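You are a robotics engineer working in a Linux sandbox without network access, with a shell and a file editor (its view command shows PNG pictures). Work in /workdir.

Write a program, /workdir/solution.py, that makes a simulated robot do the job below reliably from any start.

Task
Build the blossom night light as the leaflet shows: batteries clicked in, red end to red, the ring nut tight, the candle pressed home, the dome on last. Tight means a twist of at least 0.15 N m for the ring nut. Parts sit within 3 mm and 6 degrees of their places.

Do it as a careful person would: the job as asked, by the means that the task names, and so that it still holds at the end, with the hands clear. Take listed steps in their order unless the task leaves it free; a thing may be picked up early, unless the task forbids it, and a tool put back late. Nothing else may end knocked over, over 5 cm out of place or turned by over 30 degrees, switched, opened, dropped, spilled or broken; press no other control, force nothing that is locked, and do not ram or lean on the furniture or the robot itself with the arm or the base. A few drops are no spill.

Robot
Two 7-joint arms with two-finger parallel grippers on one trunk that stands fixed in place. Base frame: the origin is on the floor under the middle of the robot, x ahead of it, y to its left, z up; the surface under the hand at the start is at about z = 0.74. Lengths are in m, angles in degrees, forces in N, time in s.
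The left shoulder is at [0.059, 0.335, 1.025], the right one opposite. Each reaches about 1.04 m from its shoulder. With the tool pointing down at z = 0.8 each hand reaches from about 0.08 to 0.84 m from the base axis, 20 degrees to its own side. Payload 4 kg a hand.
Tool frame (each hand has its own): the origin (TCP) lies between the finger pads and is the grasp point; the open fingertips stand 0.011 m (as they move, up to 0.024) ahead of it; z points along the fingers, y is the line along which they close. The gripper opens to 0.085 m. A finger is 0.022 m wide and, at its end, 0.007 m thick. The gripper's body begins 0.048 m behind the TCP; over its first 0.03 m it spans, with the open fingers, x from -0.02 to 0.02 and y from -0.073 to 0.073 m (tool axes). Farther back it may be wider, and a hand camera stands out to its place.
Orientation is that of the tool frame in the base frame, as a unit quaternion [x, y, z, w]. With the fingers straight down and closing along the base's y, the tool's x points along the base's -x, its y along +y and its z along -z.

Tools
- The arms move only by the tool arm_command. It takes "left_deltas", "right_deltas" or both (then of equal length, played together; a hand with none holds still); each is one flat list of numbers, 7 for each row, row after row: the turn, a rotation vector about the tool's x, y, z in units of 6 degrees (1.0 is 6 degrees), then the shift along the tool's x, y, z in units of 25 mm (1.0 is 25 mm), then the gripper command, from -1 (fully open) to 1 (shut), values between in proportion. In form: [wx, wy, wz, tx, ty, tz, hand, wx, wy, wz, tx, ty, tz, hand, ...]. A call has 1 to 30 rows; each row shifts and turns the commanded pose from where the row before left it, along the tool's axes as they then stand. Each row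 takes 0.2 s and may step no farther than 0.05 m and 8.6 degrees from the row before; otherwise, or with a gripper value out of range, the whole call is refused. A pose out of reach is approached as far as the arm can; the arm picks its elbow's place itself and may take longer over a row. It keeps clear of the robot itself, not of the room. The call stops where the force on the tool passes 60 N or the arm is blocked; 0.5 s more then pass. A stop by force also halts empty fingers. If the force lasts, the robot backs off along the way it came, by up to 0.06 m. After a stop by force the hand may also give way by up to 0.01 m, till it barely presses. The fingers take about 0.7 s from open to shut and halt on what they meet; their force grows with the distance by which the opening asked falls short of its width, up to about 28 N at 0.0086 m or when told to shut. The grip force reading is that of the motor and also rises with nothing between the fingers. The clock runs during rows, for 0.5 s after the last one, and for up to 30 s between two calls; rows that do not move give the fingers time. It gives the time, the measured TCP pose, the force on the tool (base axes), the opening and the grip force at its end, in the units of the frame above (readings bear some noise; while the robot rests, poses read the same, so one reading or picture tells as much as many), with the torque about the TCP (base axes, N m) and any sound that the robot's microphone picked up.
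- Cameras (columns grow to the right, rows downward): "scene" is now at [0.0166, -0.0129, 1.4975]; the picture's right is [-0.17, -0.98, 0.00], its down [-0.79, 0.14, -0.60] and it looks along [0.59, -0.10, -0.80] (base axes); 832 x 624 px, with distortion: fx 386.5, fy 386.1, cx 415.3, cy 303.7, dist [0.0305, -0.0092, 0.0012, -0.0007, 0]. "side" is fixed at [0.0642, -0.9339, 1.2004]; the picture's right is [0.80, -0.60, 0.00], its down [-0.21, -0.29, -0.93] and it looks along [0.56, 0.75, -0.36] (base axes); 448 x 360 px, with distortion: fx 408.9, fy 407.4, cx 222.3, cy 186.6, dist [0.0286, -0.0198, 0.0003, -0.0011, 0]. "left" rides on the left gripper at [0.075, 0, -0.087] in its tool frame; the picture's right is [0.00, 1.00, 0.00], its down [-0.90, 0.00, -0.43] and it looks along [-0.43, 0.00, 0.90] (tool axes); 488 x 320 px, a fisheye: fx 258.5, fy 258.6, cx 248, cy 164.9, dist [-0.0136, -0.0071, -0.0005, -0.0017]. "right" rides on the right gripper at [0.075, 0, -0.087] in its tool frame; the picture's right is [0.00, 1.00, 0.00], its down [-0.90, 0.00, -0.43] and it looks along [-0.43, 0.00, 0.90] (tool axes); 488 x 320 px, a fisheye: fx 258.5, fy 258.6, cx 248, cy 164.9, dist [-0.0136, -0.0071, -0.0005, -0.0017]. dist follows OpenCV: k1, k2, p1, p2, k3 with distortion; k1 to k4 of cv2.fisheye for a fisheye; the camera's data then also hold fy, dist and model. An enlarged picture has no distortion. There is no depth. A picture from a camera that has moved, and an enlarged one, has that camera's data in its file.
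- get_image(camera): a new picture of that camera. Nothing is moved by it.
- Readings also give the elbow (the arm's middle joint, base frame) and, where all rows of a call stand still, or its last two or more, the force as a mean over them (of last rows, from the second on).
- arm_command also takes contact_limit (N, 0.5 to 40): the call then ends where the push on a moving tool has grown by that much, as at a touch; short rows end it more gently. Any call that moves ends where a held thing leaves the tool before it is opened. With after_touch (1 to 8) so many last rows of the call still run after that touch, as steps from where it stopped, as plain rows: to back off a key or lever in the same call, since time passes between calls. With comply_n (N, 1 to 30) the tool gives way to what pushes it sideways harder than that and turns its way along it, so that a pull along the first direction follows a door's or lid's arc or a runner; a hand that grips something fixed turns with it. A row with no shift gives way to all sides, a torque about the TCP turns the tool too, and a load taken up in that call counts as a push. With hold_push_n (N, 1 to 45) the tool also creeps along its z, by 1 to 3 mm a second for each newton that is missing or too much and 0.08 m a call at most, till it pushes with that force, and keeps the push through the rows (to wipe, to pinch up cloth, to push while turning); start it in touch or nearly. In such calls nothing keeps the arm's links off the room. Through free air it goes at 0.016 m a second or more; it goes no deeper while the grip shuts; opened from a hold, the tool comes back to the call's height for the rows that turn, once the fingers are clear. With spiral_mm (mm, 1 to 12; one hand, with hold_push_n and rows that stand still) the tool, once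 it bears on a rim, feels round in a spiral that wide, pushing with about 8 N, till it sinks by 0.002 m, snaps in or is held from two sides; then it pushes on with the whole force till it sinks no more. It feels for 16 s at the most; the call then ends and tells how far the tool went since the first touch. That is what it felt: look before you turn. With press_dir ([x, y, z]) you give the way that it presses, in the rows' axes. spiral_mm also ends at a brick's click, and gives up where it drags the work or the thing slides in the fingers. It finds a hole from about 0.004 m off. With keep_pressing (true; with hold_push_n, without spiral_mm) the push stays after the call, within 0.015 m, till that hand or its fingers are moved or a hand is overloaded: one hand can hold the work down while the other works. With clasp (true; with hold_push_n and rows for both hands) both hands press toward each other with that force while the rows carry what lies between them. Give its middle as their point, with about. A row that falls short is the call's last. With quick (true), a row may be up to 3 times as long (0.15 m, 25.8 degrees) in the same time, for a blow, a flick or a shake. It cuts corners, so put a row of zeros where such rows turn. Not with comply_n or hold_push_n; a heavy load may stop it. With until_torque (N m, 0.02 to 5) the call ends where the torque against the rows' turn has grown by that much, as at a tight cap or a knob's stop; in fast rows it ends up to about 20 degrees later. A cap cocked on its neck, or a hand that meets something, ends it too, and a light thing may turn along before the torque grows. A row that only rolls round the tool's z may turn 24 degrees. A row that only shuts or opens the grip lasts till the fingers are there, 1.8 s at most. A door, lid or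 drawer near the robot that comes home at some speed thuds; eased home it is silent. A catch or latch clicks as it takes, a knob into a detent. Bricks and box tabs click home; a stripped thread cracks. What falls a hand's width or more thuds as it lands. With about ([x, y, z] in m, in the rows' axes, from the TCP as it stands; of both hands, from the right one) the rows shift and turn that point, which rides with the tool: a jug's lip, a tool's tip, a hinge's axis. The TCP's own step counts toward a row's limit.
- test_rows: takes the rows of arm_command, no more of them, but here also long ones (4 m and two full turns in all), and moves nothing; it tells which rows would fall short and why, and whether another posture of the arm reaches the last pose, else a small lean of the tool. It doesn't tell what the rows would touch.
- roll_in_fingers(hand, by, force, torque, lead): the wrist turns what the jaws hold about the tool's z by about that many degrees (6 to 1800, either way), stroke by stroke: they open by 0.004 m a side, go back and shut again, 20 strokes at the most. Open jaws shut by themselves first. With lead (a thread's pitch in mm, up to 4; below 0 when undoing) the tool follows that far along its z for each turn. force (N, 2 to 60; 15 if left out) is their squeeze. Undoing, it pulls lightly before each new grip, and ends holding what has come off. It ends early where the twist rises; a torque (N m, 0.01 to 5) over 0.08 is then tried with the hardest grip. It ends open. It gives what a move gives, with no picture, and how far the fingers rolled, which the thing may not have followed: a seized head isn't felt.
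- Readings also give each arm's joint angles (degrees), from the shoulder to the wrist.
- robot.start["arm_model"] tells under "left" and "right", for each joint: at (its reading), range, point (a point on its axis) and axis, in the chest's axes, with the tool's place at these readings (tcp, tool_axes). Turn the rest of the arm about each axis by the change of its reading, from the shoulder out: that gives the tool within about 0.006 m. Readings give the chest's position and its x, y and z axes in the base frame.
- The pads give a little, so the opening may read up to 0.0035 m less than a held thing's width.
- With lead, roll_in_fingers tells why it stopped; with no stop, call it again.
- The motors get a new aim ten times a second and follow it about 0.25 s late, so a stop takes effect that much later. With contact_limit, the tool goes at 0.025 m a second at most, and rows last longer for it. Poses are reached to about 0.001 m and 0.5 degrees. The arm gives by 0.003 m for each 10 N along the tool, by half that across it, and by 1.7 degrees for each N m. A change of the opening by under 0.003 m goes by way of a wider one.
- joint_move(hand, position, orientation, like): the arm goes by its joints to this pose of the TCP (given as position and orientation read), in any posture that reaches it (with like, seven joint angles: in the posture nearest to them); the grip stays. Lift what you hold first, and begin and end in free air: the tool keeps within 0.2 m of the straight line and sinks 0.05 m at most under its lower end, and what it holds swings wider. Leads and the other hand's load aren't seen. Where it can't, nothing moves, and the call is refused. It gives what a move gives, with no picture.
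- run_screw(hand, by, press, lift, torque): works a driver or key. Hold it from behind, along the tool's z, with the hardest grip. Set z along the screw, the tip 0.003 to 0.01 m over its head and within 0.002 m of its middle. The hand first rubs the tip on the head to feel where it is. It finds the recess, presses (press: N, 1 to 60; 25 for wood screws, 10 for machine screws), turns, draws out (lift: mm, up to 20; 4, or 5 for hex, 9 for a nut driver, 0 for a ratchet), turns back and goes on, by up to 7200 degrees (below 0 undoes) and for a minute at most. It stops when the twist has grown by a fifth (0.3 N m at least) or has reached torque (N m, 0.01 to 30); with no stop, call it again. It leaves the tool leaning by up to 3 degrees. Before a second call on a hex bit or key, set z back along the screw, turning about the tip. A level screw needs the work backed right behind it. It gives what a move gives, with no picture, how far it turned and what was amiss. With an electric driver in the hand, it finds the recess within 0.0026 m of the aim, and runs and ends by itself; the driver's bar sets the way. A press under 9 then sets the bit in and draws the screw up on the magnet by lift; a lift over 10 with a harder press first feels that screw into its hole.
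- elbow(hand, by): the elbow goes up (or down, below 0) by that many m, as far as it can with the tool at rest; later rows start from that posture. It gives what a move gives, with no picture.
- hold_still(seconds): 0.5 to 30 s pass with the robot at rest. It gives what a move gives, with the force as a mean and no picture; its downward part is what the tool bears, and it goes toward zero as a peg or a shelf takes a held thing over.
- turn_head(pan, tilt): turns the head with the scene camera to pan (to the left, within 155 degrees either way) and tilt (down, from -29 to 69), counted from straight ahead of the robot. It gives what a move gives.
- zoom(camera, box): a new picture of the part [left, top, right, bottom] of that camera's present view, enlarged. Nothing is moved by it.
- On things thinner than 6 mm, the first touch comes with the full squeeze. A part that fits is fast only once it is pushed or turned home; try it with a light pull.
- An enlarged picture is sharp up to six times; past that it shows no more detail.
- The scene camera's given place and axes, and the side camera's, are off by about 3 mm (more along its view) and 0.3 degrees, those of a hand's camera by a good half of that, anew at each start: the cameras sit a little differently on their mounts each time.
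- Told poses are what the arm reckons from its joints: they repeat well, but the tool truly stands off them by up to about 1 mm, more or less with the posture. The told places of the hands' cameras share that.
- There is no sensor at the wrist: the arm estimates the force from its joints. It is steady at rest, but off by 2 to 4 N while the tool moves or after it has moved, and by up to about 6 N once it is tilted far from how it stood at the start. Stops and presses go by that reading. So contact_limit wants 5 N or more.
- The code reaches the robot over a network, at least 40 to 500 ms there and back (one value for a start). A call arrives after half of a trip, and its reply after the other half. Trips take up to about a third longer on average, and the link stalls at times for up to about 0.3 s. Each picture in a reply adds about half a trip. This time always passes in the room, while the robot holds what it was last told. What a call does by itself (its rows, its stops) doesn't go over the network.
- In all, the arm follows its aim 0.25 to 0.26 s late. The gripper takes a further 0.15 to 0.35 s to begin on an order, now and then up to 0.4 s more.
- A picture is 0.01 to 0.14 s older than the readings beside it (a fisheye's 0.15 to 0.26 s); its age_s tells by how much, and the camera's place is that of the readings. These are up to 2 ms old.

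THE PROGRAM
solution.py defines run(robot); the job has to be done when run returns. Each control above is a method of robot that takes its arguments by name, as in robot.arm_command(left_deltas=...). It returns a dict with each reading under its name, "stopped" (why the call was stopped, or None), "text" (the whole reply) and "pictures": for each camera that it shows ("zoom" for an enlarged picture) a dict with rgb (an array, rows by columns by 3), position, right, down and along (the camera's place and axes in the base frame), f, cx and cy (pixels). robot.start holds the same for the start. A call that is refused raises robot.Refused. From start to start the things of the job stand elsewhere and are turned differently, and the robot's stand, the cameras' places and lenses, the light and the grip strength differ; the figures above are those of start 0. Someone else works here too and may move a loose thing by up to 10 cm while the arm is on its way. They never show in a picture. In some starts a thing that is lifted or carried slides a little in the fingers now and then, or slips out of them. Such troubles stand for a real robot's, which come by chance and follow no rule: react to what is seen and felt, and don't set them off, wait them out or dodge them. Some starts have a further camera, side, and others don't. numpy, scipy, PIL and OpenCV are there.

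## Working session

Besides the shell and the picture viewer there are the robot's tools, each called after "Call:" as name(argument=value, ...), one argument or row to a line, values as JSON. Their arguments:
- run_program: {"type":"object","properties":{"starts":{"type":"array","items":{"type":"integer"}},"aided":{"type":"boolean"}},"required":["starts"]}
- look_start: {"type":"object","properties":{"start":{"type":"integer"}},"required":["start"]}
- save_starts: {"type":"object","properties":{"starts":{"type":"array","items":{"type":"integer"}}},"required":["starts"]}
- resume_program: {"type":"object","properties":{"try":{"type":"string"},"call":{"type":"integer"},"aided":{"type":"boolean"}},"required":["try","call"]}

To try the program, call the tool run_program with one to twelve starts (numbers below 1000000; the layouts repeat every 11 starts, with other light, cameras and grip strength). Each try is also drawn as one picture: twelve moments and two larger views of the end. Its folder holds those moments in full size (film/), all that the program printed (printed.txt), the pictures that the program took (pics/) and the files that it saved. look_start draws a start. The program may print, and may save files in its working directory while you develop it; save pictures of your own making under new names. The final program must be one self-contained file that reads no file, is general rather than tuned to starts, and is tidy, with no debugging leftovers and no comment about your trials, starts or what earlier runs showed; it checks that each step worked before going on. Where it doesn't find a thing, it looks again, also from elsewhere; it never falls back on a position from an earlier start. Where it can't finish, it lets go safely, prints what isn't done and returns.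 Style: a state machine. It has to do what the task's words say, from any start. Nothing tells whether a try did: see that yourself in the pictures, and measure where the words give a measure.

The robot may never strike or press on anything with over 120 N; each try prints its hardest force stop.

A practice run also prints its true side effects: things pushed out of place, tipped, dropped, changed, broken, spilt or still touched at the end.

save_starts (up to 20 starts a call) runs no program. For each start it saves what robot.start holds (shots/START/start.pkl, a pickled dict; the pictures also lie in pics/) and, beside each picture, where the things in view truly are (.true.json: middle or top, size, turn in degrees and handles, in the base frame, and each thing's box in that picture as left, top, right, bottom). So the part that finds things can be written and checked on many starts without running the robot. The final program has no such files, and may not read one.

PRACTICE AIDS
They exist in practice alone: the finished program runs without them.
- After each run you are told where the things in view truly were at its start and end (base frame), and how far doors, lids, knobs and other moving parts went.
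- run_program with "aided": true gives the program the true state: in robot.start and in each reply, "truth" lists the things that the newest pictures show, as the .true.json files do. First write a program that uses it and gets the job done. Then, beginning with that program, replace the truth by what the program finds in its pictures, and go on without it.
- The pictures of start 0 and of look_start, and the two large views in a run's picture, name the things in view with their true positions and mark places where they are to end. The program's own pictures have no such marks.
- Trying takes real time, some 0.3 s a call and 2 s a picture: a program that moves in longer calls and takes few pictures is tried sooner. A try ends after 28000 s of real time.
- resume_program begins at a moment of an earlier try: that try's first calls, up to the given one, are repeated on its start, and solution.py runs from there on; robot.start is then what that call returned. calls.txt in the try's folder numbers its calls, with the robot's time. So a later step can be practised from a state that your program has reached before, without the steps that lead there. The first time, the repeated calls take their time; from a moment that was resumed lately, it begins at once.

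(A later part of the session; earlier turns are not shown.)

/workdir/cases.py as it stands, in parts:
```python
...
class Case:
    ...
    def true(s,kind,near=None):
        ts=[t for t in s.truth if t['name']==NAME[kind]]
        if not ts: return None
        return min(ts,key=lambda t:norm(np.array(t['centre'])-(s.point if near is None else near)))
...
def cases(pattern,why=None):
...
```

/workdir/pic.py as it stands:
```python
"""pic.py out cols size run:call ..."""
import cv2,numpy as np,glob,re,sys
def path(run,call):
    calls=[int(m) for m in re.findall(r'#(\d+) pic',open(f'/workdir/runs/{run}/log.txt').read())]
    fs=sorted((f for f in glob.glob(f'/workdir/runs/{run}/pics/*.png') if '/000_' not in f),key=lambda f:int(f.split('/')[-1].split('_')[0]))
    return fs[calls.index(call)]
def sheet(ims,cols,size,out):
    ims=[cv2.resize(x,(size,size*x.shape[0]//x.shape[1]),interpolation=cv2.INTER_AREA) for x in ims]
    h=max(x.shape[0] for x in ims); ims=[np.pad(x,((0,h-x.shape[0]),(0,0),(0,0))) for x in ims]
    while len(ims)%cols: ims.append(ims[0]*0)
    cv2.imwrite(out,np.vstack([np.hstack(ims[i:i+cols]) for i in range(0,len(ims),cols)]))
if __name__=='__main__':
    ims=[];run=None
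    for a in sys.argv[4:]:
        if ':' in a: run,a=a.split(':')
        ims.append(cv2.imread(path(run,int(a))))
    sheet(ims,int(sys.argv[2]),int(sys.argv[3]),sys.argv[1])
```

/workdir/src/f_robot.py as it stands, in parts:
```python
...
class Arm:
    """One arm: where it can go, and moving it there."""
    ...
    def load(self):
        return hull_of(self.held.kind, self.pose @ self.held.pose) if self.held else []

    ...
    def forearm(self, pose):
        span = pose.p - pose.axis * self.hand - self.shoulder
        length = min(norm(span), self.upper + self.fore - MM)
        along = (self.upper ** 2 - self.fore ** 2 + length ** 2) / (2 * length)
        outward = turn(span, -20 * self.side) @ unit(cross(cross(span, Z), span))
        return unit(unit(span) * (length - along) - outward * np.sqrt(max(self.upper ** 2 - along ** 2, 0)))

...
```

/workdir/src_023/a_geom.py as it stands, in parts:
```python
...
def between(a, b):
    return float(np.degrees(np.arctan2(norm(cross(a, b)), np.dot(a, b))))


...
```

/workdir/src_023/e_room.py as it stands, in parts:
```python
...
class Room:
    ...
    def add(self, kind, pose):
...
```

```bash
cd /workdir; sed -n 170,194p runs/024_start61/log.txt | cut -c1-260; echo; sed -n 115,152p runs/024_start67/log.txt | grep '#' | cut -c1-220; echo; sed -n 768,782p runs/024_start67/log.txt | cut -c1-220; sed -n 783,812p runs/024_start67/log.txt | grep -A1 'solution' | grep -v '^--' | cut -c1-140 | head -30
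```

```text
TEST flip
plan nut [475 299 740] t0 left c0.7 w32 take f-75 l0 -> lamp  f-75 l0 0s
  #81 126s r17 [430.8 -668.6 949.3] f-40 l0 op37.6 F[-2 0 1] j7 -55,32,-7/-14  
  #82 129s l14 [474.2 298.4 826.0] f-5 l0 op85.2 F[1 -1 1] j7 23,33,22/-28  
  #83 pic left
  #84 131s l6 [476.0 299.1 827.0] f-75 l0 op85.2 F[1 -0 0] j7 -12,34,53/43  
  #85 pic left
    fit nut 0.87
    fit nut 0.88
measure 0s nut [475.1 296.7 745.5] y0.0 t0.0 h0 ERR [0.1 -0.3 0.5] true y153 t0
plan nut [475 297 740] t0 left c0.7 w32 take f-90 l0 -> lamp  f-90 l0 0s
  #86 133s l5 [474.3 297.0 801.4] f-90 l0 op45.2 F[0 -2 2] j7 -12,38,63/55  
  #87 135s l2 [475.6 296.2 766.7] f-90 l0 op45.2 F[2 -1 1] j7 -10,42,60/51 cont8 
  #88 137s l1 [475.6 296.7 766.8] f-90 l0 op32.0 F[1 -0 1] j7 -10,41,60/50  
  #89 pic left
    fit nut 0.88
load True nut [475.4 297.3 745.5] y0.1 t0.2 h-85 ERR [0.4 0.3 0.5] true y153 t0 in [-0.6 0.2 21.3] [-0.0 -0.0] TRUEin [-0.2 0.6 21.8]
  #90 139s l5 [474.9 296.5 811.7] f-90 l0 op32.0 F[1 -1 0] j7 -12,36,63/55  
  #91 144s l23 [431.5 670.4 1030.5] f40 l0 op32.0 F[1 0 0] j7 -30,28,11/-11  
  #92 146s r1 [429.8 -669.4 949.3] f-40 l0 op45.6 F[-1 -0 1] j7 -55,32,-6/-14  
  #93 147s r5 [429.8 -668.7 1029.5] f-40 l0 op45.6 F[-1 0 -0] j7 -54,29,-5/-12  
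  #94 150s r0 [430.4 -670.1 1049.7] f-40 l0 op45.6 F[-2 1 0] j7 -38,27,6/-11 handright posi[0.43, -0.67, 1.05] orie[0.9396926207859084, -0.3420201433256687, 0.0, 0.0] like[-40, 25, 0, 85, 0, 70, 0] 
  #95 151s l4 [431.4 670.0 1110.1] f40 l0 op32.0 F[2 0 -2] j7 -30,27,10/-9  
  #96 152s l0 [430.6 670.6 1049.8] f40 l0 op32.0 F[1 -0 1] j7 -38,27,6/-11 handleft posi[0.43, 0.67, 1.05] orie[0.9396926207859084, 0.3420201433256687, 0.0, 0.0] like[-40, 25, 0, 85, 0, 70, 0] 
=== recover at 152s call 96

  #50 104s r22 [428.9 -669.6 951.5] f-40 l0 op39.1 F[1 -1 -1] j7 -34,31,10/-14  
  #51 109s l18 [516.2 173.4 833.3] f-70 l0 op85.1 F[-1 -2 -1] j7 26,37,59/29  
  #52 pic left
  #53 112s l6 [516.1 173.1 832.3] f0 l0 op85.1 F[-0 -0 -0] j7 43,42,9/-42  
  #54 pic left
  #55 114s l3 [512.4 173.5 807.1] f-0 l0 op45.3 F[0 -1 -1] j7 42,44,10/-43  
  #56 116s l2 [512.6 173.8 772.6] f0 l0 op45.3 F[-1 -0 -0] j7 40,47,12/-45 cont8 
  #57 118s l1 [512.5 173.5 773.1] f0 l0 op32.0 F[-1 -0 -0] j7 40,47,12/-45  
  #58 pic left
  #59 120s l5 [512.9 173.0 817.6] f0 l0 op32.0 F[-0 0 -2] j7 43,43,10/-43  
  #60 126s l25 [431.4 671.4 1029.8] f40 l0 op32.0 F[0 0 -1] j7 -12,35,26/-11  
  #61 128s r1 [428.9 -669.2 951.7] f-40 l0 op45.3 F[-0 -1 -0] j7 -33,31,9/-14  
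  #62 141s l0 [550.2 99.5 1100.1] f180 l90 op32.0 F[1 0 -1] j7 -41,59,-12/180 handleft posi[0.55, 0.09946142106274956, 1.1] orie[-0.27059805007309856, 0.6532814824381882, -0.6532814824381882, -0.27059805007309845] like[-
  #63 143s l5 [549.7 18.9 1099.6] f180 l90 op32.0 F[-2 1 -1] j7 -33,61,-8/-177  
  #64 148s r0 [550.3 -99.9 1100.3] f-0 l90 op45.3 F[2 -2 -1] j7 -42,61,77/90 handright posi[0.55, -0.09946142106274956, 1.1] orie[0.6532814824381883, 0.2705980500730985, 0.27059805007309856, -0.6532814824381882] like[-40
  #65 150s r5 [549.7 -18.9 1099.0] f1 l90 op45.3 F[2 -3 -1] j7 -34,61,80/92  
  #66 152s r1 [549.3 -18.7 1099.6] f0 l90 op32.0 F[1 -3 1] j7 -34,61,80/92  
  #67 154s l1 [550.3 19.3 1100.0] f180 l90 op46.0 F[-1 1 -1] j7 -33,61,-8/-177  
  #68 156s l5 [549.6 99.4 1099.4] f-180 l90 op46.0 F[-1 0 0] j7 -42,60,-11/-180  
  #69 166s l0 [429.8 669.8 1049.7] f40 l0 op46.0 F[1 -1 -1] j7 -38,27,6/-11 handleft posi[0.43, 0.67, 1.05] orie[0.9396926207859084, 0.3420201433256687, 0.0, 0.0] like[-40, 25, 0, 85, 0, 70, 0] 
  #70 168s r5 [549.9 -100.0 1100.0] f0 l90 op32.0 F[2 -2 -0] j7 -42,60,77/90  
  #71 173s r0 [430.1 -670.2 1050.2] f-40 l0 op32.0 F[1 -0 -3] j7 -38,27,6/-11 handright posi[0.43, -0.67, 1.05] orie[0.9396926207859084, -0.3420201433256687, 0.0, 0.0] like[-40, 25, 0, 85, 0, 70, 0] 
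  #72 175s l6 [429.7 670.1 951.1] f40 l0 op46.0 F[-1 -2 1] j7 -38,30,6/-14  
  #73 182s r27 [447.8 -140.7 804.5] f27 l0 op32.0 F[-0 -1 -1] j7 15,37,-13/-27  
  #74 183s r1 [451.0 -140.3 807.6] f27 l0 op32.0 F[0 -0 -2] j7 15,37,-13/-27  
  #75 185s r2 [449.6 -140.4 781.8] f26 l1 op32.0 F[0 -1 -2] j7 15,40,-14/-29 cont10 
  #76 187s r5 [450.3 -139.9 764.7] f27 l0 op32.0 F[1 -0 -2] j7 17,42,-15/-32 cont6 
  #77 188s r1 [450.3 -139.8 765.0] f27 l0 op38.9 F[1 -1 -2] j7 17,42,-15/-32  
  #78 190s r5 [450.0 -139.4 815.2] f27 l0 op38.9 F[1 0 -2] j7 15,36,-13/-27  

  #376 605s l1 [429.8 669.9 950.7] f40 l0 op46.0 F[0 0 -1] j7 -38,31,6/-14  
  #377 612s r0 [549.9 -101.0 1099.5] f0 l90 op30.8 F[1 -2 -4] j7 -42,61,77/90 handright posi[0.55, -0.10096142106274955, 1.1] orie[0.6532814824381883, 0.2705980500730985, 0.27059805007309856, -0.6532814824381882] like[-4
  #378 613s r5 [550.3 -20.8 1100.0] f-0 l90 op30.8 F[2 -2 -2] j7 -34,62,81/92  
  #379 622s l0 [550.1 101.0 1099.5] f-180 l90 op46.0 F[-1 1 -2] j7 -42,60,-12/180 handleft posi[0.55, 0.10096142106274955, 1.1] orie[-0.27059805007309856, 0.6532814824381882, -0.6532814824381882, -0.27059805007309845] li
  #380 624s l5 [550.2 20.5 1100.5] f180 l90 op46.0 F[-2 1 -2] j7 -33,60,-9/-178  
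  #381 626s l1 [549.4 20.6 1099.6] f180 l90 op30.8 F[-4 1 -1] j7 -33,60,-9/-178  
  #382 628s r1 [550.1 -21.2 1099.9] f-0 l90 op45.3 F[1 -2 -1] j7 -34,61,80/92  
  #383 629s r4 [550.2 -100.8 1100.8] f-0 l90 op45.3 F[1 -3 -0] j7 -42,60,77/90  
  #384 637s r0 [429.6 -669.7 1050.2] f-40 l0 op45.3 F[0 -0 -2] j7 -38,27,5/-11 handright posi[0.43, -0.67, 1.05] orie[0.9396926207859084, -0.3420201433256687, 0.0, 0.0] like[-40, 25, 0, 85, 0, 70, 0] 
  #385 638s l4 [550.3 101.2 1100.6] f180 l90 op30.8 F[-1 0 -0] j7 -42,60,-12/180  
  #386 641s l5 [523.5 225.0 1089.7] f-134 l83 op30.8 F[-1 -0 -0] j7 -66,45,-22/164  
  #387 643s l6 [492.8 373.7 1076.7] f-26 l62 op30.8 F[-0 -2 -1] j7 -85,17,-64/113  
  #388 646s l6 [461.8 521.7 1062.8] f10 l32 op30.8 F[0 -2 -1] j7 -62,8,-129/33  
  #389 648s l6 [430.6 669.5 1049.5] f40 l0 op30.8 F[-0 -2 -1] j7 -31,27,-170/-11  
!!! Refused('it found no way there; nothing moved')
  File "solution.py", line 2500, in g
    try: return f(self)
  File "solution.py", line 2245, in tighten
    self.lay_down(self.hand_over(arm))
  File "solution.py", line 2320, in hand_over
    arm.untangle(arm.parking + Z * (1.05 - arm.parking.p[2]))
  File "solution.py", line 1180, in untangle
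    return self.swing_to(target)
  File "solution.py", line 1167, in swing_to
    self.readings.update(self.robot.joint_move(
  File "solution.py", line 2429, in call
    r = f(**k); _S['call'] += 1
```

```bash
cd /workdir; sed -n 117,146p runs/024_start62/log.txt | cut -c1-220; echo; sed -n 116,176p runs/024_start64/log.txt | grep -v 'pic\|fit' | cut -c1-200;  sed -n 100,124p runs/024_start61/log.txt | cut -c1-200
```

```text
TEST cock
plan nut [404 -293 740] t0 right c0.3 w32 take f-15 l0 -> lamp  f-30 l0 0s
  #52 99s r12 [404.0 -292.2 825.8] f55 l0 op84.9 F[-2 2 0] j7 -23,32,14/15  
  #53 pic right
  #54 102s r6 [405.1 -292.4 827.3] f-15 l0 op84.9 F[-2 -2 1] j7 13,26,-14/-55  
  #55 pic right
    fit nut 0.89
    fit nut 0.89
measure 0s nut [403.7 -292.6 745.5] y0.0 t0.0 h0 ERR [0.7 0.4 0.5] true y-176 t0
plan nut [404 -293 740] t0 right c0.4 w32 take f30 l0 -> lamp  f15 l0 0s
  #56 104s r6 [403.3 -292.7 801.2] f30 l0 op46.0 F[-4 -0 2] j7 -8,31,4/-14  
  #57 106s r2 [402.9 -292.6 765.7] f30 l0 op46.0 F[-2 -2 2] j7 -4,36,1/-22 cont8 
  #58 108s r1 [403.0 -292.6 766.0] f30 l0 op32.0 F[-1 -1 2] j7 -4,36,1/-22  
  #59 pic right
    fit nut 0.92
load True nut [403.7 -292.3 745.5] y-0.1 t0.0 h-143 ERR [0.7 0.7 -0.5] true y-175 t0 in [0.8 0.1 20.5] [-0.0 0.0] TRUEin [-0.2 0.3 20.0]
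  #60 111s r5 [403.9 -292.6 811.7] f30 l0 op32.0 F[-3 -3 -0] j7 -8,30,5/-12  
  #61 114s r10 [575.0 -186.6 862.5] f15 l0 op32.0 F[-5 -1 -1] j7 6,42,-10/-18  
  #62 pic right
    fit lamp 0.96
    fit lamp marks 0.93
lamp 0s base [577.0 -186.6 772.0] y-93.1 t0.0 h0 ERR [2.0 0.4 0.0] true y-93 t0 | deck [577.0 -186.6 781.0] y-93.1 t0.0 h0 ERR [1.0 0.4 0.0] true y-93 t0
  #63 pic right
    fit nut 0.91
load True nut [575.6 -186.5 841.3] y-14.9 t0.3 h-8 ERR [0.6 0.5 0.3] true y170 t0 in [0.5 0.1 21.2] [0.4 0.0] TRUEin [-0.2 0.4 21.5]
  #64 117s r5 [587.9 -183.5 859.4] f15 l33 op32.0 F[-2 -0 1] j7 15,73,-1/-5  right hand out of reach, approached as far as the arm can: row 5 (row 5: joint 6 at its end (1 is at the shoulder); short by 0.002 m and 5.0 de
  #65 118s r14 [585.5 -184.2 846.6] f15 l34 op32.0 F[-3 0 1] j7 15,74,-1/-5 cont8 right hand out of reach, approached as far as the arm can: row 5 (row 5: joint 6 at its end (1 is at the shoulder); short by 0.003 m and 1
  #66 120s r1 [585.8 -184.1 847.1] f15 l34 op45.5 F[-1 -1 0] j7 15,75,-1/-5  
  #67 121s r6 [585.3 -184.5 860.8] f15 l33 op45.5 F[-3 -1 2] j7 16,72,1/-5  right hand out of reach, approached as far as the arm can: row 3 (row 3: joint 6 at its end (1 is at the shoulder); short by 0.006 m and 1.0 deg
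=== recover at 121s call 67

TEST cock
plan nut [558 -77 740] t0 right c0.3 w32 take f-15 l0 -> lamp  f-30 l0 0s
  #51 90s r12 [557.2 -77.1 826.0] f55 l0 op85.3 F[-0 -1 2] j7 10,51,8/11  
  #53 92s r6 [558.2 -76.6 826.3] f-15 l0 op85.3 F[1 -1 1] j7 36,46,-31/-59  
measure 0s nut [555.9 -77.9 745.5] y0.0 t0.0 h0 ERR [-0.1 1.1 0.5] true y-162 t0
plan nut [556 -78 740] t0 right c0.3 w32 take f15 l0 -> lamp  f-0 l0 0s
  #55 94s r4 [556.6 -78.0 802.2] f15 l0 op45.2 F[-1 -1 1] j7 26,48,-13/-31  
  #56 96s r2 [555.5 -78.2 765.6] f15 l0 op45.2 F[-1 0 2] j7 26,51,-13/-31 cont8 
  #57 98s r1 [555.5 -78.2 765.9] f15 l0 op32.0 F[-2 0 1] j7 26,51,-13/-31  
load True nut [556.5 -77.7 745.5] y0.0 t0.4 h-54 ERR [0.5 0.3 -0.5] true y-162 t0 in [1.1 -0.1 20.4] [-0.0 0.0] TRUEin [0.6 0.1 19.9]
  #59 100s r5 [555.2 -78.3 811.1] f15 l0 op32.0 F[-1 0 -1] j7 25,47,-13/-29  
  #60 102s r9 [694.6 -134.9 862.8] f0 l0 op32.0 F[-1 -0 -1] j7 18,58,-16/-26  
lamp 0s base [695.4 -134.8 772.0] y-3.0 t0.0 h0 ERR [0.4 1.2 0.0] true y-3 t0 | deck [695.4 -134.8 781.0] y-3.0 t0.0 h0 ERR [0.4 1.2 0.0] true y-3 t0
load True nut [694.9 -134.7 843.0] y-15.0 t0.2 h27 ERR [-0.1 0.3 -0.0] true y-177 t0 in [0.3 -0.2 19.8] [0.2 0.0] TRUEin [0.4 0.1 19.8]
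  #63 105s r5 [682.5 -134.0 857.6] f0 l38 op32.0 F[-1 -0 3] j7 40,42,-35/-100  
  #64 108s r14 [682.5 -135.5 833.8] f-0 l38 op32.0 F[-0 -2 1] j7 40,45,-35/-106 cont8 stopped in row 11 (right hand): the force on the tool changed by as much as was asked; the commanded pose now lies
  #65 109s r1 [682.6 -135.6 834.0] f-0 l38 op46.0 F[-1 -2 2] j7 40,45,-35/-106  
  #66 111s r5 [682.4 -136.0 893.7] f-0 l38 op46.0 F[-2 -2 2] j7 39,38,-33/-91  
  #67 113s r5 [695.5 -134.3 872.7] f0 l0 op46.0 F[-1 -1 2] j7 18,58,-16/-26  
=== tighten at 113s call 67
  #68 114s r3 [695.7 -135.0 879.3] f-0 l0 op46.0 F[-0 -2 0] j7 18,58,-16/-26  
lamp 0s base [695.4 -135.0 772.0] y-3.0 t0.0 h0 ERR [0.4 1.0 0.0] true y-3 t0 | deck [695.4 -135.0 781.0] y-3.0 t0.0 h0 ERR [0.4 1.0 0.0] true y-3 t0
  #70 115s r1 [695.6 -134.8 879.3] f0 l0 op46.0 F[0 -3 0] j7 18,58,-16/-26  
  #71 116s r1 [695.6 -134.9 879.3] f0 l0 op46.0 F[-0 -3 1] j7 18,58,-16/-26  
  #72 119s r3 [694.6 -135.6 822.0] f0 l0 op46.0 F[-0 -3 0] j7 18,60,-16/-27 cont10 
  #73 120s r1 [695.8 -135.2 824.0] f-0 l0 op46.0 F[0 -1 -0] j7 18,60,-16/-27  
  #74 123s r8 [695.6 -135.3 824.1] f-180 l0 op46.0 F[0 0 -0] j7 -0,72,140/154  
  #75 125s r1 [695.6 -135.0 824.3] f-180 l0 op32.8 F[-0 -1 0] j7 -0,72,140/154  
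  #76 126s r1 [695.6 -135.0 824.2] f-180 l0 op32.8 F[-1 -1 3] j7 -0,72,140/154  
  #77 131s r14 [694.9 -135.8 822.2] f-120 l0 op32.0 F[-4 -3 4] j7 32,65,-118/-147  
lamp 0s base [694.4 -133.8 772.0] y-3.5 t0.0 h0 ERR [-0.6 2.2 0.0] true y-3 t0 | deck [694.4 -133.8 781.0] y-3.5 t0.0 h0 ERR [-0.6 1.2 0.0] true y-3 t0
  #79 133s r1 [694.8 -135.6 822.1] f-121 l0 op46.0 F[-1 -0 2] j7 33,65,-118/-147  
  #80 135s r4 [695.7 -135.1 856.1] f-120 l0 op46.0 F[-1 -1 1] j7 32,63,-119/-146  
  #81 137s r4 [695.6 -134.9 856.8] f-30 l0 op20.0 F[0 -3 -0] j7 12,60,-53/-56  
  #82 139s r6 [695.9 -135.6 835.2] f-30 l0 op20.0 F[-2 -1 2] j7 12,61,-54/-57 cont6 stopped in row 6 (right hand): the force on the tool changed by as much as was asked; the commanded pose now lies on
COCKED False [695.9 -135.6 835.2]
  #83 140s r1 [695.6 -134.5 835.0] f-30 l0 op45.2 F[-2 -1 2] j7 12,61,-54/-57  
  #84 141s r1 [694.8 -134.5 835.7] f-30 l0 op45.2 F[0 -2 -0] j7 11,61,-54/-57  
  #85 142s r1 [694.1 -133.8 821.3] f-30 l0 op45.2 F[-1 -1 2] j7 12,62,-54/-57 cont10 
  #86 143s r1 [693.9 -133.9 821.2] f-30 l0 op45.2 F[-0 -1 0] j7 12,61,-54/-57  
  #87 147s r10 [694.2 -133.5 821.0] f-180 l0 op45.2 F[-2 -3 2] j7 1,70,141/153  
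  #88 149s r1 [694.3 -132.8 822.0] f-180 l0 op33.3 F[-1 2 2] j7 1,70,141/153  
  #89 150s r1 [694.3 -132.8 822.0] f-180 l0 op33.3 F[-1 2 4] j7 1,70,141/153  
  #90 155s r14 [695.1 -133.6 819.4] f-120 l0 op29.1 F[0 -0 -0] j7 35,67,-115/-147  
    fit base 0.93
    fit base marks 0.46
lamp 0s base [617.4 -95.6 772.0] y-90.4 t0.0 h0 ERR [0.4 0.4 0.0] true y-91 t0 | 
  #43 pic right
    fit deck 0.82
load True deck [618.0 -95.8 829.4] y-90.4 t0.2 h93 ERR [-0.0 0.2 -0.6] true y-90 t0 in [0.4 -0.2 25.4] [-0.1 -0.0] TRUEin [0.3 0.1 24.8]
  #44 70s r1 [617.8 -96.1 846.2] f12 l0 op31.2 F[-1 -0 0] j7 8,55,-29/-24 cont10 
  #45 72s r12 [617.9 -96.1 839.5] f12 l0 op30.8 F[-1 0 -1] j7 7,55,-29/-25 cont6 stopped in row 4 (right hand): the force on the tool changed by as much as was asked; the commanded pose now lies on th
  #46 74s r8 [617.4 -96.2 825.7] f12 l0 op30.8 F[-4 -2 7] j7 8,56,-30/-25 hold10 
  #47 75s r1 [617.5 -96.3 825.7] f12 l0 op30.8 F[-1 -1 -1] j7 8,56,-29/-25  
  #48 76s r1 [617.5 -96.3 825.8] f12 l0 op30.8 F[-1 -1 -1] j7 8,56,-29/-25  
  #49 77s r7 [617.5 -96.1 824.2] f12 l0 op30.8 F[-2 0 -2] j7 8,56,-29/-25 cont6 stopped in row 3 (right hand): the force on the tool changed by as much as was asked; the commanded pose now lies on the
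  #50 77s r1 [617.6 -96.0 831.1] f12 l0 op30.8 F[-1 1 0] j7 8,56,-29/-25  
  #51 78s r1 [617.6 -96.0 830.8] f15 l0 op30.8 F[-1 -0 -1] j7 7,56,-26/-22  
  #52 80s r8 [617.2 -96.0 822.8] f15 l0 op30.8 F[-2 -2 -1] j7 7,56,-27/-22 cont6 stopped in row 5 (right hand): the force on the tool changed by as much as was asked; the commanded pose now lies on th
  #53 80s r1 [617.1 -96.0 827.7] f15 l0 op30.8 F[-0 -0 -1] j7 7,56,-26/-22  
  #54 81s r1 [617.1 -96.2 827.5] f9 l0 op30.8 F[-2 0 -1] j7 8,56,-31/-28  
  #55 83s r7 [617.2 -96.2 820.2] f9 l0 op30.8 F[-1 0 -1] j7 8,56,-31/-28 cont6 stopped in row 4 (right hand): the force on the tool changed by as much as was asked; the commanded pose now lies on the 
  #56 83s r1 [617.1 -96.3 825.1] f9 l0 op30.8 F[-1 -0 0] j7 8,56,-31/-28  
  #57 84s r2 [617.4 -95.9 825.6] f18 l0 op30.8 F[-2 -0 -1] j7 8,56,-24/-19  
  #58 86s r7 [617.0 -96.0 816.2] f18 l0 op30.8 F[-2 -0 1] j7 8,57,-24/-20 cont6 stopped in row 4 (right hand): the force on the tool changed by as much as was asked; the commanded pose now lies on the
  #59 87s r1 [617.7 -96.2 821.5] f18 l0 op30.8 F[-2 -0 0] j7 8,57,-23/-19  
  #60 88s r2 [617.5 -95.9 821.5] f6 l0 op30.8 F[-2 -0 -1] j7 9,56,-34/-31  
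  #61 89s r6 [617.4 -96.0 816.7] f6 l0 op30.8 F[-1 0 0] j7 9,56,-34/-31 cont6 stopped in row 4 (right hand): the force on the tool changed by as much as was asked; the commanded pose now lies on the r
!!! Hitch('the deck does not come to rest on the base')
```

```bash
cd /workdir; python3 - <<'EOF'
from cases import *
for run in ('024_start64','024_start67'):
    last=None
    for c in cases(run):
        t=c.true('nut',c.lamp.p) if c.lamp else None
        if t and c.call>60:
            k=(round(t['centre'][2],3),round(t['tilt']/4))
            if k!=last: print(run[-2:],c.call,t['centre'],t['tilt'],end=' | ')
            last=k
    print()
# wrist bend against the model
import collections
class R: pass
rows=[]
st=pickle.load(open(glob.glob('shots/*/start.pkl')[0],'rb'))
rb=R(); rb.start=st
arms={n:Arm(rb,n,dict(st)) for n in ('left','right')}
print([ (round(a.upper,3),round(a.fore,3),round(a.hand,3)) for a in arms.values()], st['arm_model']['left']['range'])
for c in cases('0[12]*'):
    if c.cam=='scene' or 'arms' not in c.d: continue
    a=arms[c.cam]; j=c.arms[c.cam+'_joint angles']
    rows.append((between(a.forearm(c.tool),c.tool.axis),j[5],j[4],c.tag,c.cam,c.tool.p.round(2),round(between(c.tool.axis,-Z))))
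print(len(rows))
seen=set()
for r in sorted(rows,key=lambda r:r[1])[:400]:
    k=r[3].split('#')[0]
    if k not in seen and r[1]<22: print('%.0f'%r[0],*r[1:]); seen.add(k)
print(np.histogram([r[0] for r in rows],bins=[0,20,28,35,40,45,50,60,180]))
EOF
grep -n -B2 COCKED runs/024_start6[127]/log.txt | cut -c1-200; cat /tmp/meas_new.txt | wc -l; diff <(cut -d' ' -f1-7 /tmp/meas_old.txt) <(cut -d' ' -f1-7 /tmp/meas_new.txt) | head -30
```

```text
64 61 [0.695, -0.135, 0.842] 0 | 64 62 [0.695, -0.135, 0.843] 0 | 64 69 [0.701, -0.134, 0.806] 37 | 64 78 [0.697, -0.132, 0.806] 34 | 64 91 [0.696, -0.132, 0.807] 50 | 64 99 [0.703, -0.138, 0.806] 35 | 64 119 [0.697, -0.139, 0.806] 33 | 64 123 [0.697, -0.137, 0.806] 29 | 64 131 [0.699, -0.135, 0.805] 29 | 64 133 [0.699, -0.134, 0.806] 29 | 64 135 [0.699, -0.133, 0.805] 29 | 64 137 [0.699, -0.133, 0.806] 29 | 64 139 [0.7, -0.132, 0.805] 29 | 64 141 [0.701, -0.132, 0.806] 29 | 64 143 [0.701, -0.132, 0.805] 29 | 64 145 [0.702, -0.133, 0.806] 29 | 64 147 [0.703, -0.134, 0.805] 30 | 64 149 [0.703, -0.134, 0.806] 30 | 64 151 [0.703, -0.136, 0.805] 30 | 64 153 [0.703, -0.136, 0.806] 30 | 64 155 [0.702, -0.137, 0.805] 30 | 64 157 [0.702, -0.138, 0.806] 29 | 64 159 [0.702, -0.139, 0.805] 30 | 64 161 [0.702, -0.139, 0.806] 29 | 64 163 [0.701, -0.139, 0.805] 29 | 64 165 [0.7, -0.14, 0.806] 29 | 64 167 [0.699, -0.14, 0.805] 29 | 64 177 [0.702, -0.135, 0.804] 17 | 64 223 [0.701, -0.128, 0.804] 4 | 64 225 [0.702, -0.128, 0.805] 4 | 64 227 [0.702, -0.128, 0.804] 4 | 64 229 [0.702, -0.128, 0.805] 4 | 64 231 [0.701, -0.128, 0.804] 4 | 64 233 [0.701, -0.128, 0.805] 4 | 64 235 [0.701, -0.128, 0.804] 4 | 64 237 [0.701, -0.128, 0.805] 4 | 64 239 [0.701, -0.128, 0.804] 4 | 64 241 [0.701, -0.128, 0.805] 4 | 64 243 [0.701, -0.128, 0.804] 4 | 64 245 [0.701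, -0.128, 0.805] 4 | 64 247 [0.701, -0.128, 0.804] 4 | 64 249 [0.701, -0.128, 0.805] 4 | 64 251 [0.701, -0.128, 0.804] 4 | 64 253 [0.701, -0.128, 0.805] 4 | 64 255 [0.701, -0.128, 0.804] 4 | 64 257 [0.701, -0.128, 0.805] 4 | 64 259 [0.702, -0.128, 0.804] 4 | 64 261 [0.701, -0.128, 0.805] 4 | 64 269 [0.702, -0.128, 0.802] 0 | 64 283 [0.701, -0.128, 0.801] 0 | 
67 81 [0.452, -0.139, 0.745] 180 | 67 94 [0.451, -0.138, 0.746] 180 | 67 97 [0.582, -0.045, 0.842] 180 | 67 103 [0.582, -0.044, 0.797] 180 | 67 112 [0.582, -0.045, 0.798] 180 | 67 141 [0.582, -0.046, 0.797] 180 | 67 143 [0.582, -0.046, 0.798] 180 | 67 147 [0.582, -0.046, 0.797] 180 | 67 165 [0.581, -0.045, 0.798] 180 | 67 175 [0.582, -0.046, 0.797] 180 | 67 177 [0.582, -0.046, 0.798] 180 | 67 179 [0.582, -0.046, 0.797] 180 | 67 181 [0.582, -0.046, 0.798] 180 | 67 183 [0.582, -0.047, 0.797] 180 | 67 187 [0.582, -0.047, 0.798] 180 | 67 189 [0.581, -0.046, 0.797] 180 | 67 193 [0.581, -0.046, 0.798] 180 | 67 199 [0.581, -0.046, 0.797] 180 | 67 211 [0.581, -0.046, 0.798] 180 | 67 219 [0.582, -0.046, 0.797] 180 | 67 225 [0.582, -0.047, 0.798] 180 | 67 239 [0.581, -0.047, 0.797] 180 | 67 243 [0.581, -0.047, 0.798] 180 | 67 245 [0.581, -0.047, 0.797] 180 | 67 257 [0.581, -0.047, 0.798] 180 | 67 259 [0.58, -0.047, 0.797] 180 | 67 263 [0.58, -0.047, 0.798] 180 | 67 267 [0.581, -0.048, 0.797] 180 | 67 271 [0.581, -0.048, 0.798] 180 | 67 273 [0.581, -0.048, 0.797] 180 | 67 275 [0.581, -0.048, 0.798] 180 | 67 277 [0.581, -0.048, 0.797] 180 | 67 279 [0.581, -0.048, 0.798] 180 | 67 287 [0.581, -0.048, 0.797] 180 | 67 289 [0.581, -0.048, 0.798] 180 | 67 295 [0.58, -0.048, 0.797] 180 | 67 303 [0.58, -0.049, 0.798] 180 | 67 309 [0.579, -0.049, 0.797] 180 | 67 311 [0.58, -0.049, 0.798] 180 | 67 313 [0.579, -0.049, 0.797] 180 | 67 315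 [0.58, -0.049, 0.798] 180 | 67 317 [0.579, -0.049, 0.797] 180 | 67 319 [0.579, -0.049, 0.798] 180 | 67 323 [0.579, -0.049, 0.797] 180 | 67 327 [0.58, -0.049, 0.798] 180 | 67 329 [0.579, -0.048, 0.797] 180 | 67 339 [0.58, -0.049, 0.798] 180 | 67 341 [0.579, -0.048, 0.797] 180 | 
[(0.421, 0.314, 0.31), (0.421, 0.314, 0.31)] [[-175.0, 175.0], [-126.0, 126.0], [-175.0, 175.0], [2.0, 145.0], [-175.0, 175.0], [-117.0, 117.0], [-175.0, 175.0]]
8022
85 -98.8 135.6 21s35#1203 right [ 0.39 -0.09  0.82] 32
89 -96.8 146.5 23s59#283 left [0.35 0.01 0.8 ] 45
45 -72.9 117.3 20s36#366 right [ 0.5  -0.27  0.83] 0
35 -36.8 44.9 23s57#420 left [0.41 0.02 0.77] 32
45 -33.7 39.1 19s27#444 left [0.6  0.04 0.85] 50
43 -23.0 38.8 16s14#334 left [ 0.64 -0.06  0.8 ] 51
45 -14.6 54.8 23s60#586 right [ 0.39 -0.03  0.77] 32
12 -10.0 28.5 22s46#464 left [ 0.62 -0.16  0.83] 52
39 -9.6 51.2 21s43#303 right [0.46 0.01 0.77] 32
48 4.8 25.2 22s44#387 left [ 0.37 -0.02  0.77] 32
47 6.5 7.5 23s56#332 left [ 0.39 -0.05  0.77] 32
48 6.8 32.4 18s21#295 left [ 0.4  -0.02  0.77] 32
48 8.0 45.2 19s32#336 left [ 0.39 -0.02  0.77] 32
47 9.4 28.3 19s28#370 left [0.41 0.01 0.82] 32
48 9.8 54.8 22s49#297 left [ 0.39 -0.02  0.77] 32
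47 10.3 41.9 18s18#474 left [ 0.37 -0.08  0.77] 32
48 11.4 -2.6 19s30#406 right [0.41 0.01 0.82] 32
47 12.9 48.4 22s47#423 left [0.41 0.01 0.83] 32
28 21.4 23.3 24s62#59 right [ 0.4  -0.29  0.77] 0
28 21.8 26.5 22s51#115 right [ 0.4  -0.29  0.77] 0
(array([   6,    5,  105,  210,  308,  433, 1669, 5286]), array([  0,  20,  28,  35,  40,  45,  50,  60, 180]))
runs/024_start61/log.txt-250-  #125 193s l4 [618.2 -96.0 855.0] f-89 l0 op20.0 F[1 1 1] j7 39,67,54/47  
runs/024_start61/log.txt-251-  #126 195s l6 [618.2 -96.1 834.3] f-90 l0 op20.0 F[1 -1 1] j7 39,68,55/47 cont6 
runs/024_start61/log.txt:252:COCKED False [618.2 -96.1 834.3]
--
runs/024_start62/log.txt-265-  #129 214s r4 [577.0 -185.6 855.9] f-15 l0 op20.0 F[-4 -2 1] j7 9,42,-37/-48  
runs/024_start62/log.txt-266-  #130 216s r6 [576.1 -185.8 834.0] f-15 l0 op20.0 F[0 -3 3] j7 10,43,-37/-49 cont6 
runs/024_start62/log.txt:267:COCKED False [576.1 -185.8 834.0]
--
runs/024_start67/log.txt-224-  #115 257s r4 [581.8 -45.4 855.0] f-15 l0 op20.5 F[0 -0 -2] j7 27,48,-46/-58  
runs/024_start67/log.txt-225-  #116 259s r6 [582.0 -44.8 834.9] f-15 l0 op20.5 F[0 -1 -2] j7 27,50,-46/-59 cont6 
runs/024_start67/log.txt:226:COCKED False [582.0 -44.8 834.9]
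60
39c39
< 21s43#517 pink s0.51 t70/70 [-0.6 1.4 0.4]
---
> 21s43#517 pink s0.61 t70/70 [-0.6 1.0 0.4]
51c51
< 23s56#543 pink s0.47 t70/70 [0.3 -0.2 0.4]
---
> 23s56#543 pink s0.66 t70/70 [0.3 -0.4 0.4]
59,60c59
< 23s59#1007 pink s0.75 t65/63 [0.3 -0.4 3.0]
< 23s59#1027 pink s0.70 t64/63 [-0.5 -2.1 -1.9]
---
> 23s59#1007 pink s0.86 t64/63 [0.1 -0.2 3.2]
```

```bash
cd /workdir; for r in runs/02[0-3]_*; do grep -B3 'like\[' $r/log.txt | grep '#' | grep -v pic | grep -B1 'like\[' | grep -v '^--' | sed "s/^/${r:5:3}${r:14}/" | cut -c1-108; done | head -70
```

```text
02246  #468 819s l8 [615.4 -158.6 1020.1] f-85 l52 op85.2 F[2 0 -3] j7 6,44,24/59  
02246  #469 823s l0 [430.1 670.0 1049.9] f40 l0 op85.2 F[-1 0 1] j7 -39,27,6/-11 handleft posi[0.43, 0.67, 1
02251  #66 123s l4 [430.3 671.7 1020.1] f40 l0 op21.3 F[0 -2 -0] j7 103,-38,-20/-12  
02251  #67 130s l0 [429.9 670.1 1049.5] f40 l0 op21.3 F[1 -0 -0] j7 -38,27,6/-11 handleft posi[0.43, 0.67, 1
02357  #411 674s l10 [401.8 22.6 1020.5] f-108 l32 op84.8 F[-1 2 1] j7 43,4,50/18  
02357  #412 678s l0 [429.6 670.3 1050.4] f40 l0 op84.8 F[1 0 2] j7 -37,27,6/-11 handleft posi[0.43, 0.67, 1.
02357  #415 690s l10 [400.5 23.1 1020.5] f-35 l32 op54.0 F[1 2 1] j7 8,6,-27/-51  
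02357  #416 693s l0 [429.2 670.7 1049.9] f40 l0 op54.0 F[2 -1 1] j7 -38,27,6/-11 handleft posi[0.43, 0.67, 1
02359  #288 422s l11 [353.9 8.9 1020.3] f-175 l44 op18.0 F[1 2 -0] j7 40,46,-32/130  
02359  #289 436s l0 [430.4 670.5 1050.5] f40 l0 op18.0 F[0 1 1] j7 -37,27,6/-11 handleft posi[0.43, 0.67, 1.
02359  #1042 1629s r7 [537.1 -160.9 1019.8] f-168 l40 op85.2 F[-1 -1 -3] j7 90,27,53/110  
02359  #1043 1636s r0 [429.9 -669.8 1050.1] f-40 l0 op85.2 F[3 -2 -0] j7 -38,27,6/-11 handright posi[0.43, -
02360  #588 1036s r11 [392.2 -28.6 1020.8] f8 l32 op40.0 F[-0 2 -1] j7 70,8,-72/-91  
02360  #589 1042s r0 [430.3 -669.8 1049.6] f-40 l0 op40.0 F[2 -0 0] j7 -37,27,6/-11 handright posi[0.43, -0.
```

```bash
cd /workdir; python3 - <<'EOF'
from cases import *
for run,call in (('021_start35',1203),('023_start59',283),('020_start36',366),('019_start27',444)):
    for c in cases(run):
        if c.call==call: print(c.arms[c.cam+'_joint angles'])
st=pickle.load(open(glob.glob('shots/*/start.pkl')[0],'rb'))
m=st['arm_model']['right']
print({k:(np.round(v,3).tolist() if k in('tcp','tool_axes','at') else type(v)) for k,v in m.items()}, st['right_position'], st['right_orientation'], st['chest position'], st['chest axes'])
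EOF
sed -n 1,115p src/a_geom.py | grep -n 'def \|class ' | tr '\n' ' '; sed -n '/^class Pose/,/^def upright/p' src/a_geom.py
```

```text
[73.9, 72.6, 77.2, 80.7, 135.6, -98.8, -124.2]
[43.4, 63.6, 21.2, 67.7, 146.5, -96.8, -17.8]
[51.8, 59.4, 79.4, 106.4, 117.3, -72.9, -123.6]
[78.2, 60.3, 64.7, 119.8, 39.1, -33.7, 97.4]
{'at': [-13.49, 15.45, -46.18, 87.06, 11.23, 82.21, 146.81], 'range': <class 'list'>, 'point': <class 'list'>, 'axis': <class 'list'>, 'slides': <class 'list'>, 'tcp': [0.421, -0.186, 0.056], 'tool_axes': [[-1.0, 0.0, -0.001], [0.0, 1.0, -0.0], [0.001, -0.0, -1.0]]} [0.4207, -0.1861, 1.081] [0.0, 1.0, 0.0, 0.001] [-0.0001, -0.0, 1.0247] [[1.0, 0.0, 0.0], [0.0, 1.0, 0.0], [0.0, 0.0, 1.0]]
25:def vec(*values): 29:def norm(v): 33:def cross(a, b): 37:def unit(v): 41:def flat(v): 45:def level(v, height): 49:def wrap(angle, period=360): 53:def heading(v): 57:def toward(angle): 61:def between(a, b): 65:def turn(axis, angle): 69:def swing(a, b): 76:class Pose: 80:    def __matmul__(self, other): 83:    def __call__(self, points): 86:    def __add__(self, shift): 89:    def inverse(self): 92:    def turned(self, rotation, pivot=None): 96:    def is_near(self, other, distance, angle): 100:    def axis(self): 104:    def yaw(self): 108:    def tilt(self): 112:def upright(position, yaw=0.0): class Pose:
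    p: np.ndarray
    R: np.ndarray = field(default_factory=lambda: np.eye(3))

    def __matmul__(self, other):
        return Pose(self.p + self.R @ other.p, self.R @ other.R)

    def __call__(self, points):
        return np.asarray(points, float) @ self.R.T + self.p

    def __add__(self, shift):
        return Pose(self.p + shift, self.R)

    def inverse(self):
        return Pose(-self.R.T @ self.p, self.R.T)

    def turned(self, rotation, pivot=None):
        pivot = self.p if pivot is None else pivot
        return Pose(pivot + rotation @ (self.p - pivot), rotation @ self.R)

    def is_near(self, other, distance, angle):
        return norm(self.p - other.p) < distance and max(map(between, self.R.T, other.R.T)) < angle

    @property
    def axis(self):
        return self.R[:, 2]

    @property
    def yaw(self):
        return heading(self.R[:, 0])

    @property
    def tilt(self):
        return between(self.axis, Z)


def upright(position, yaw=0.0):
```

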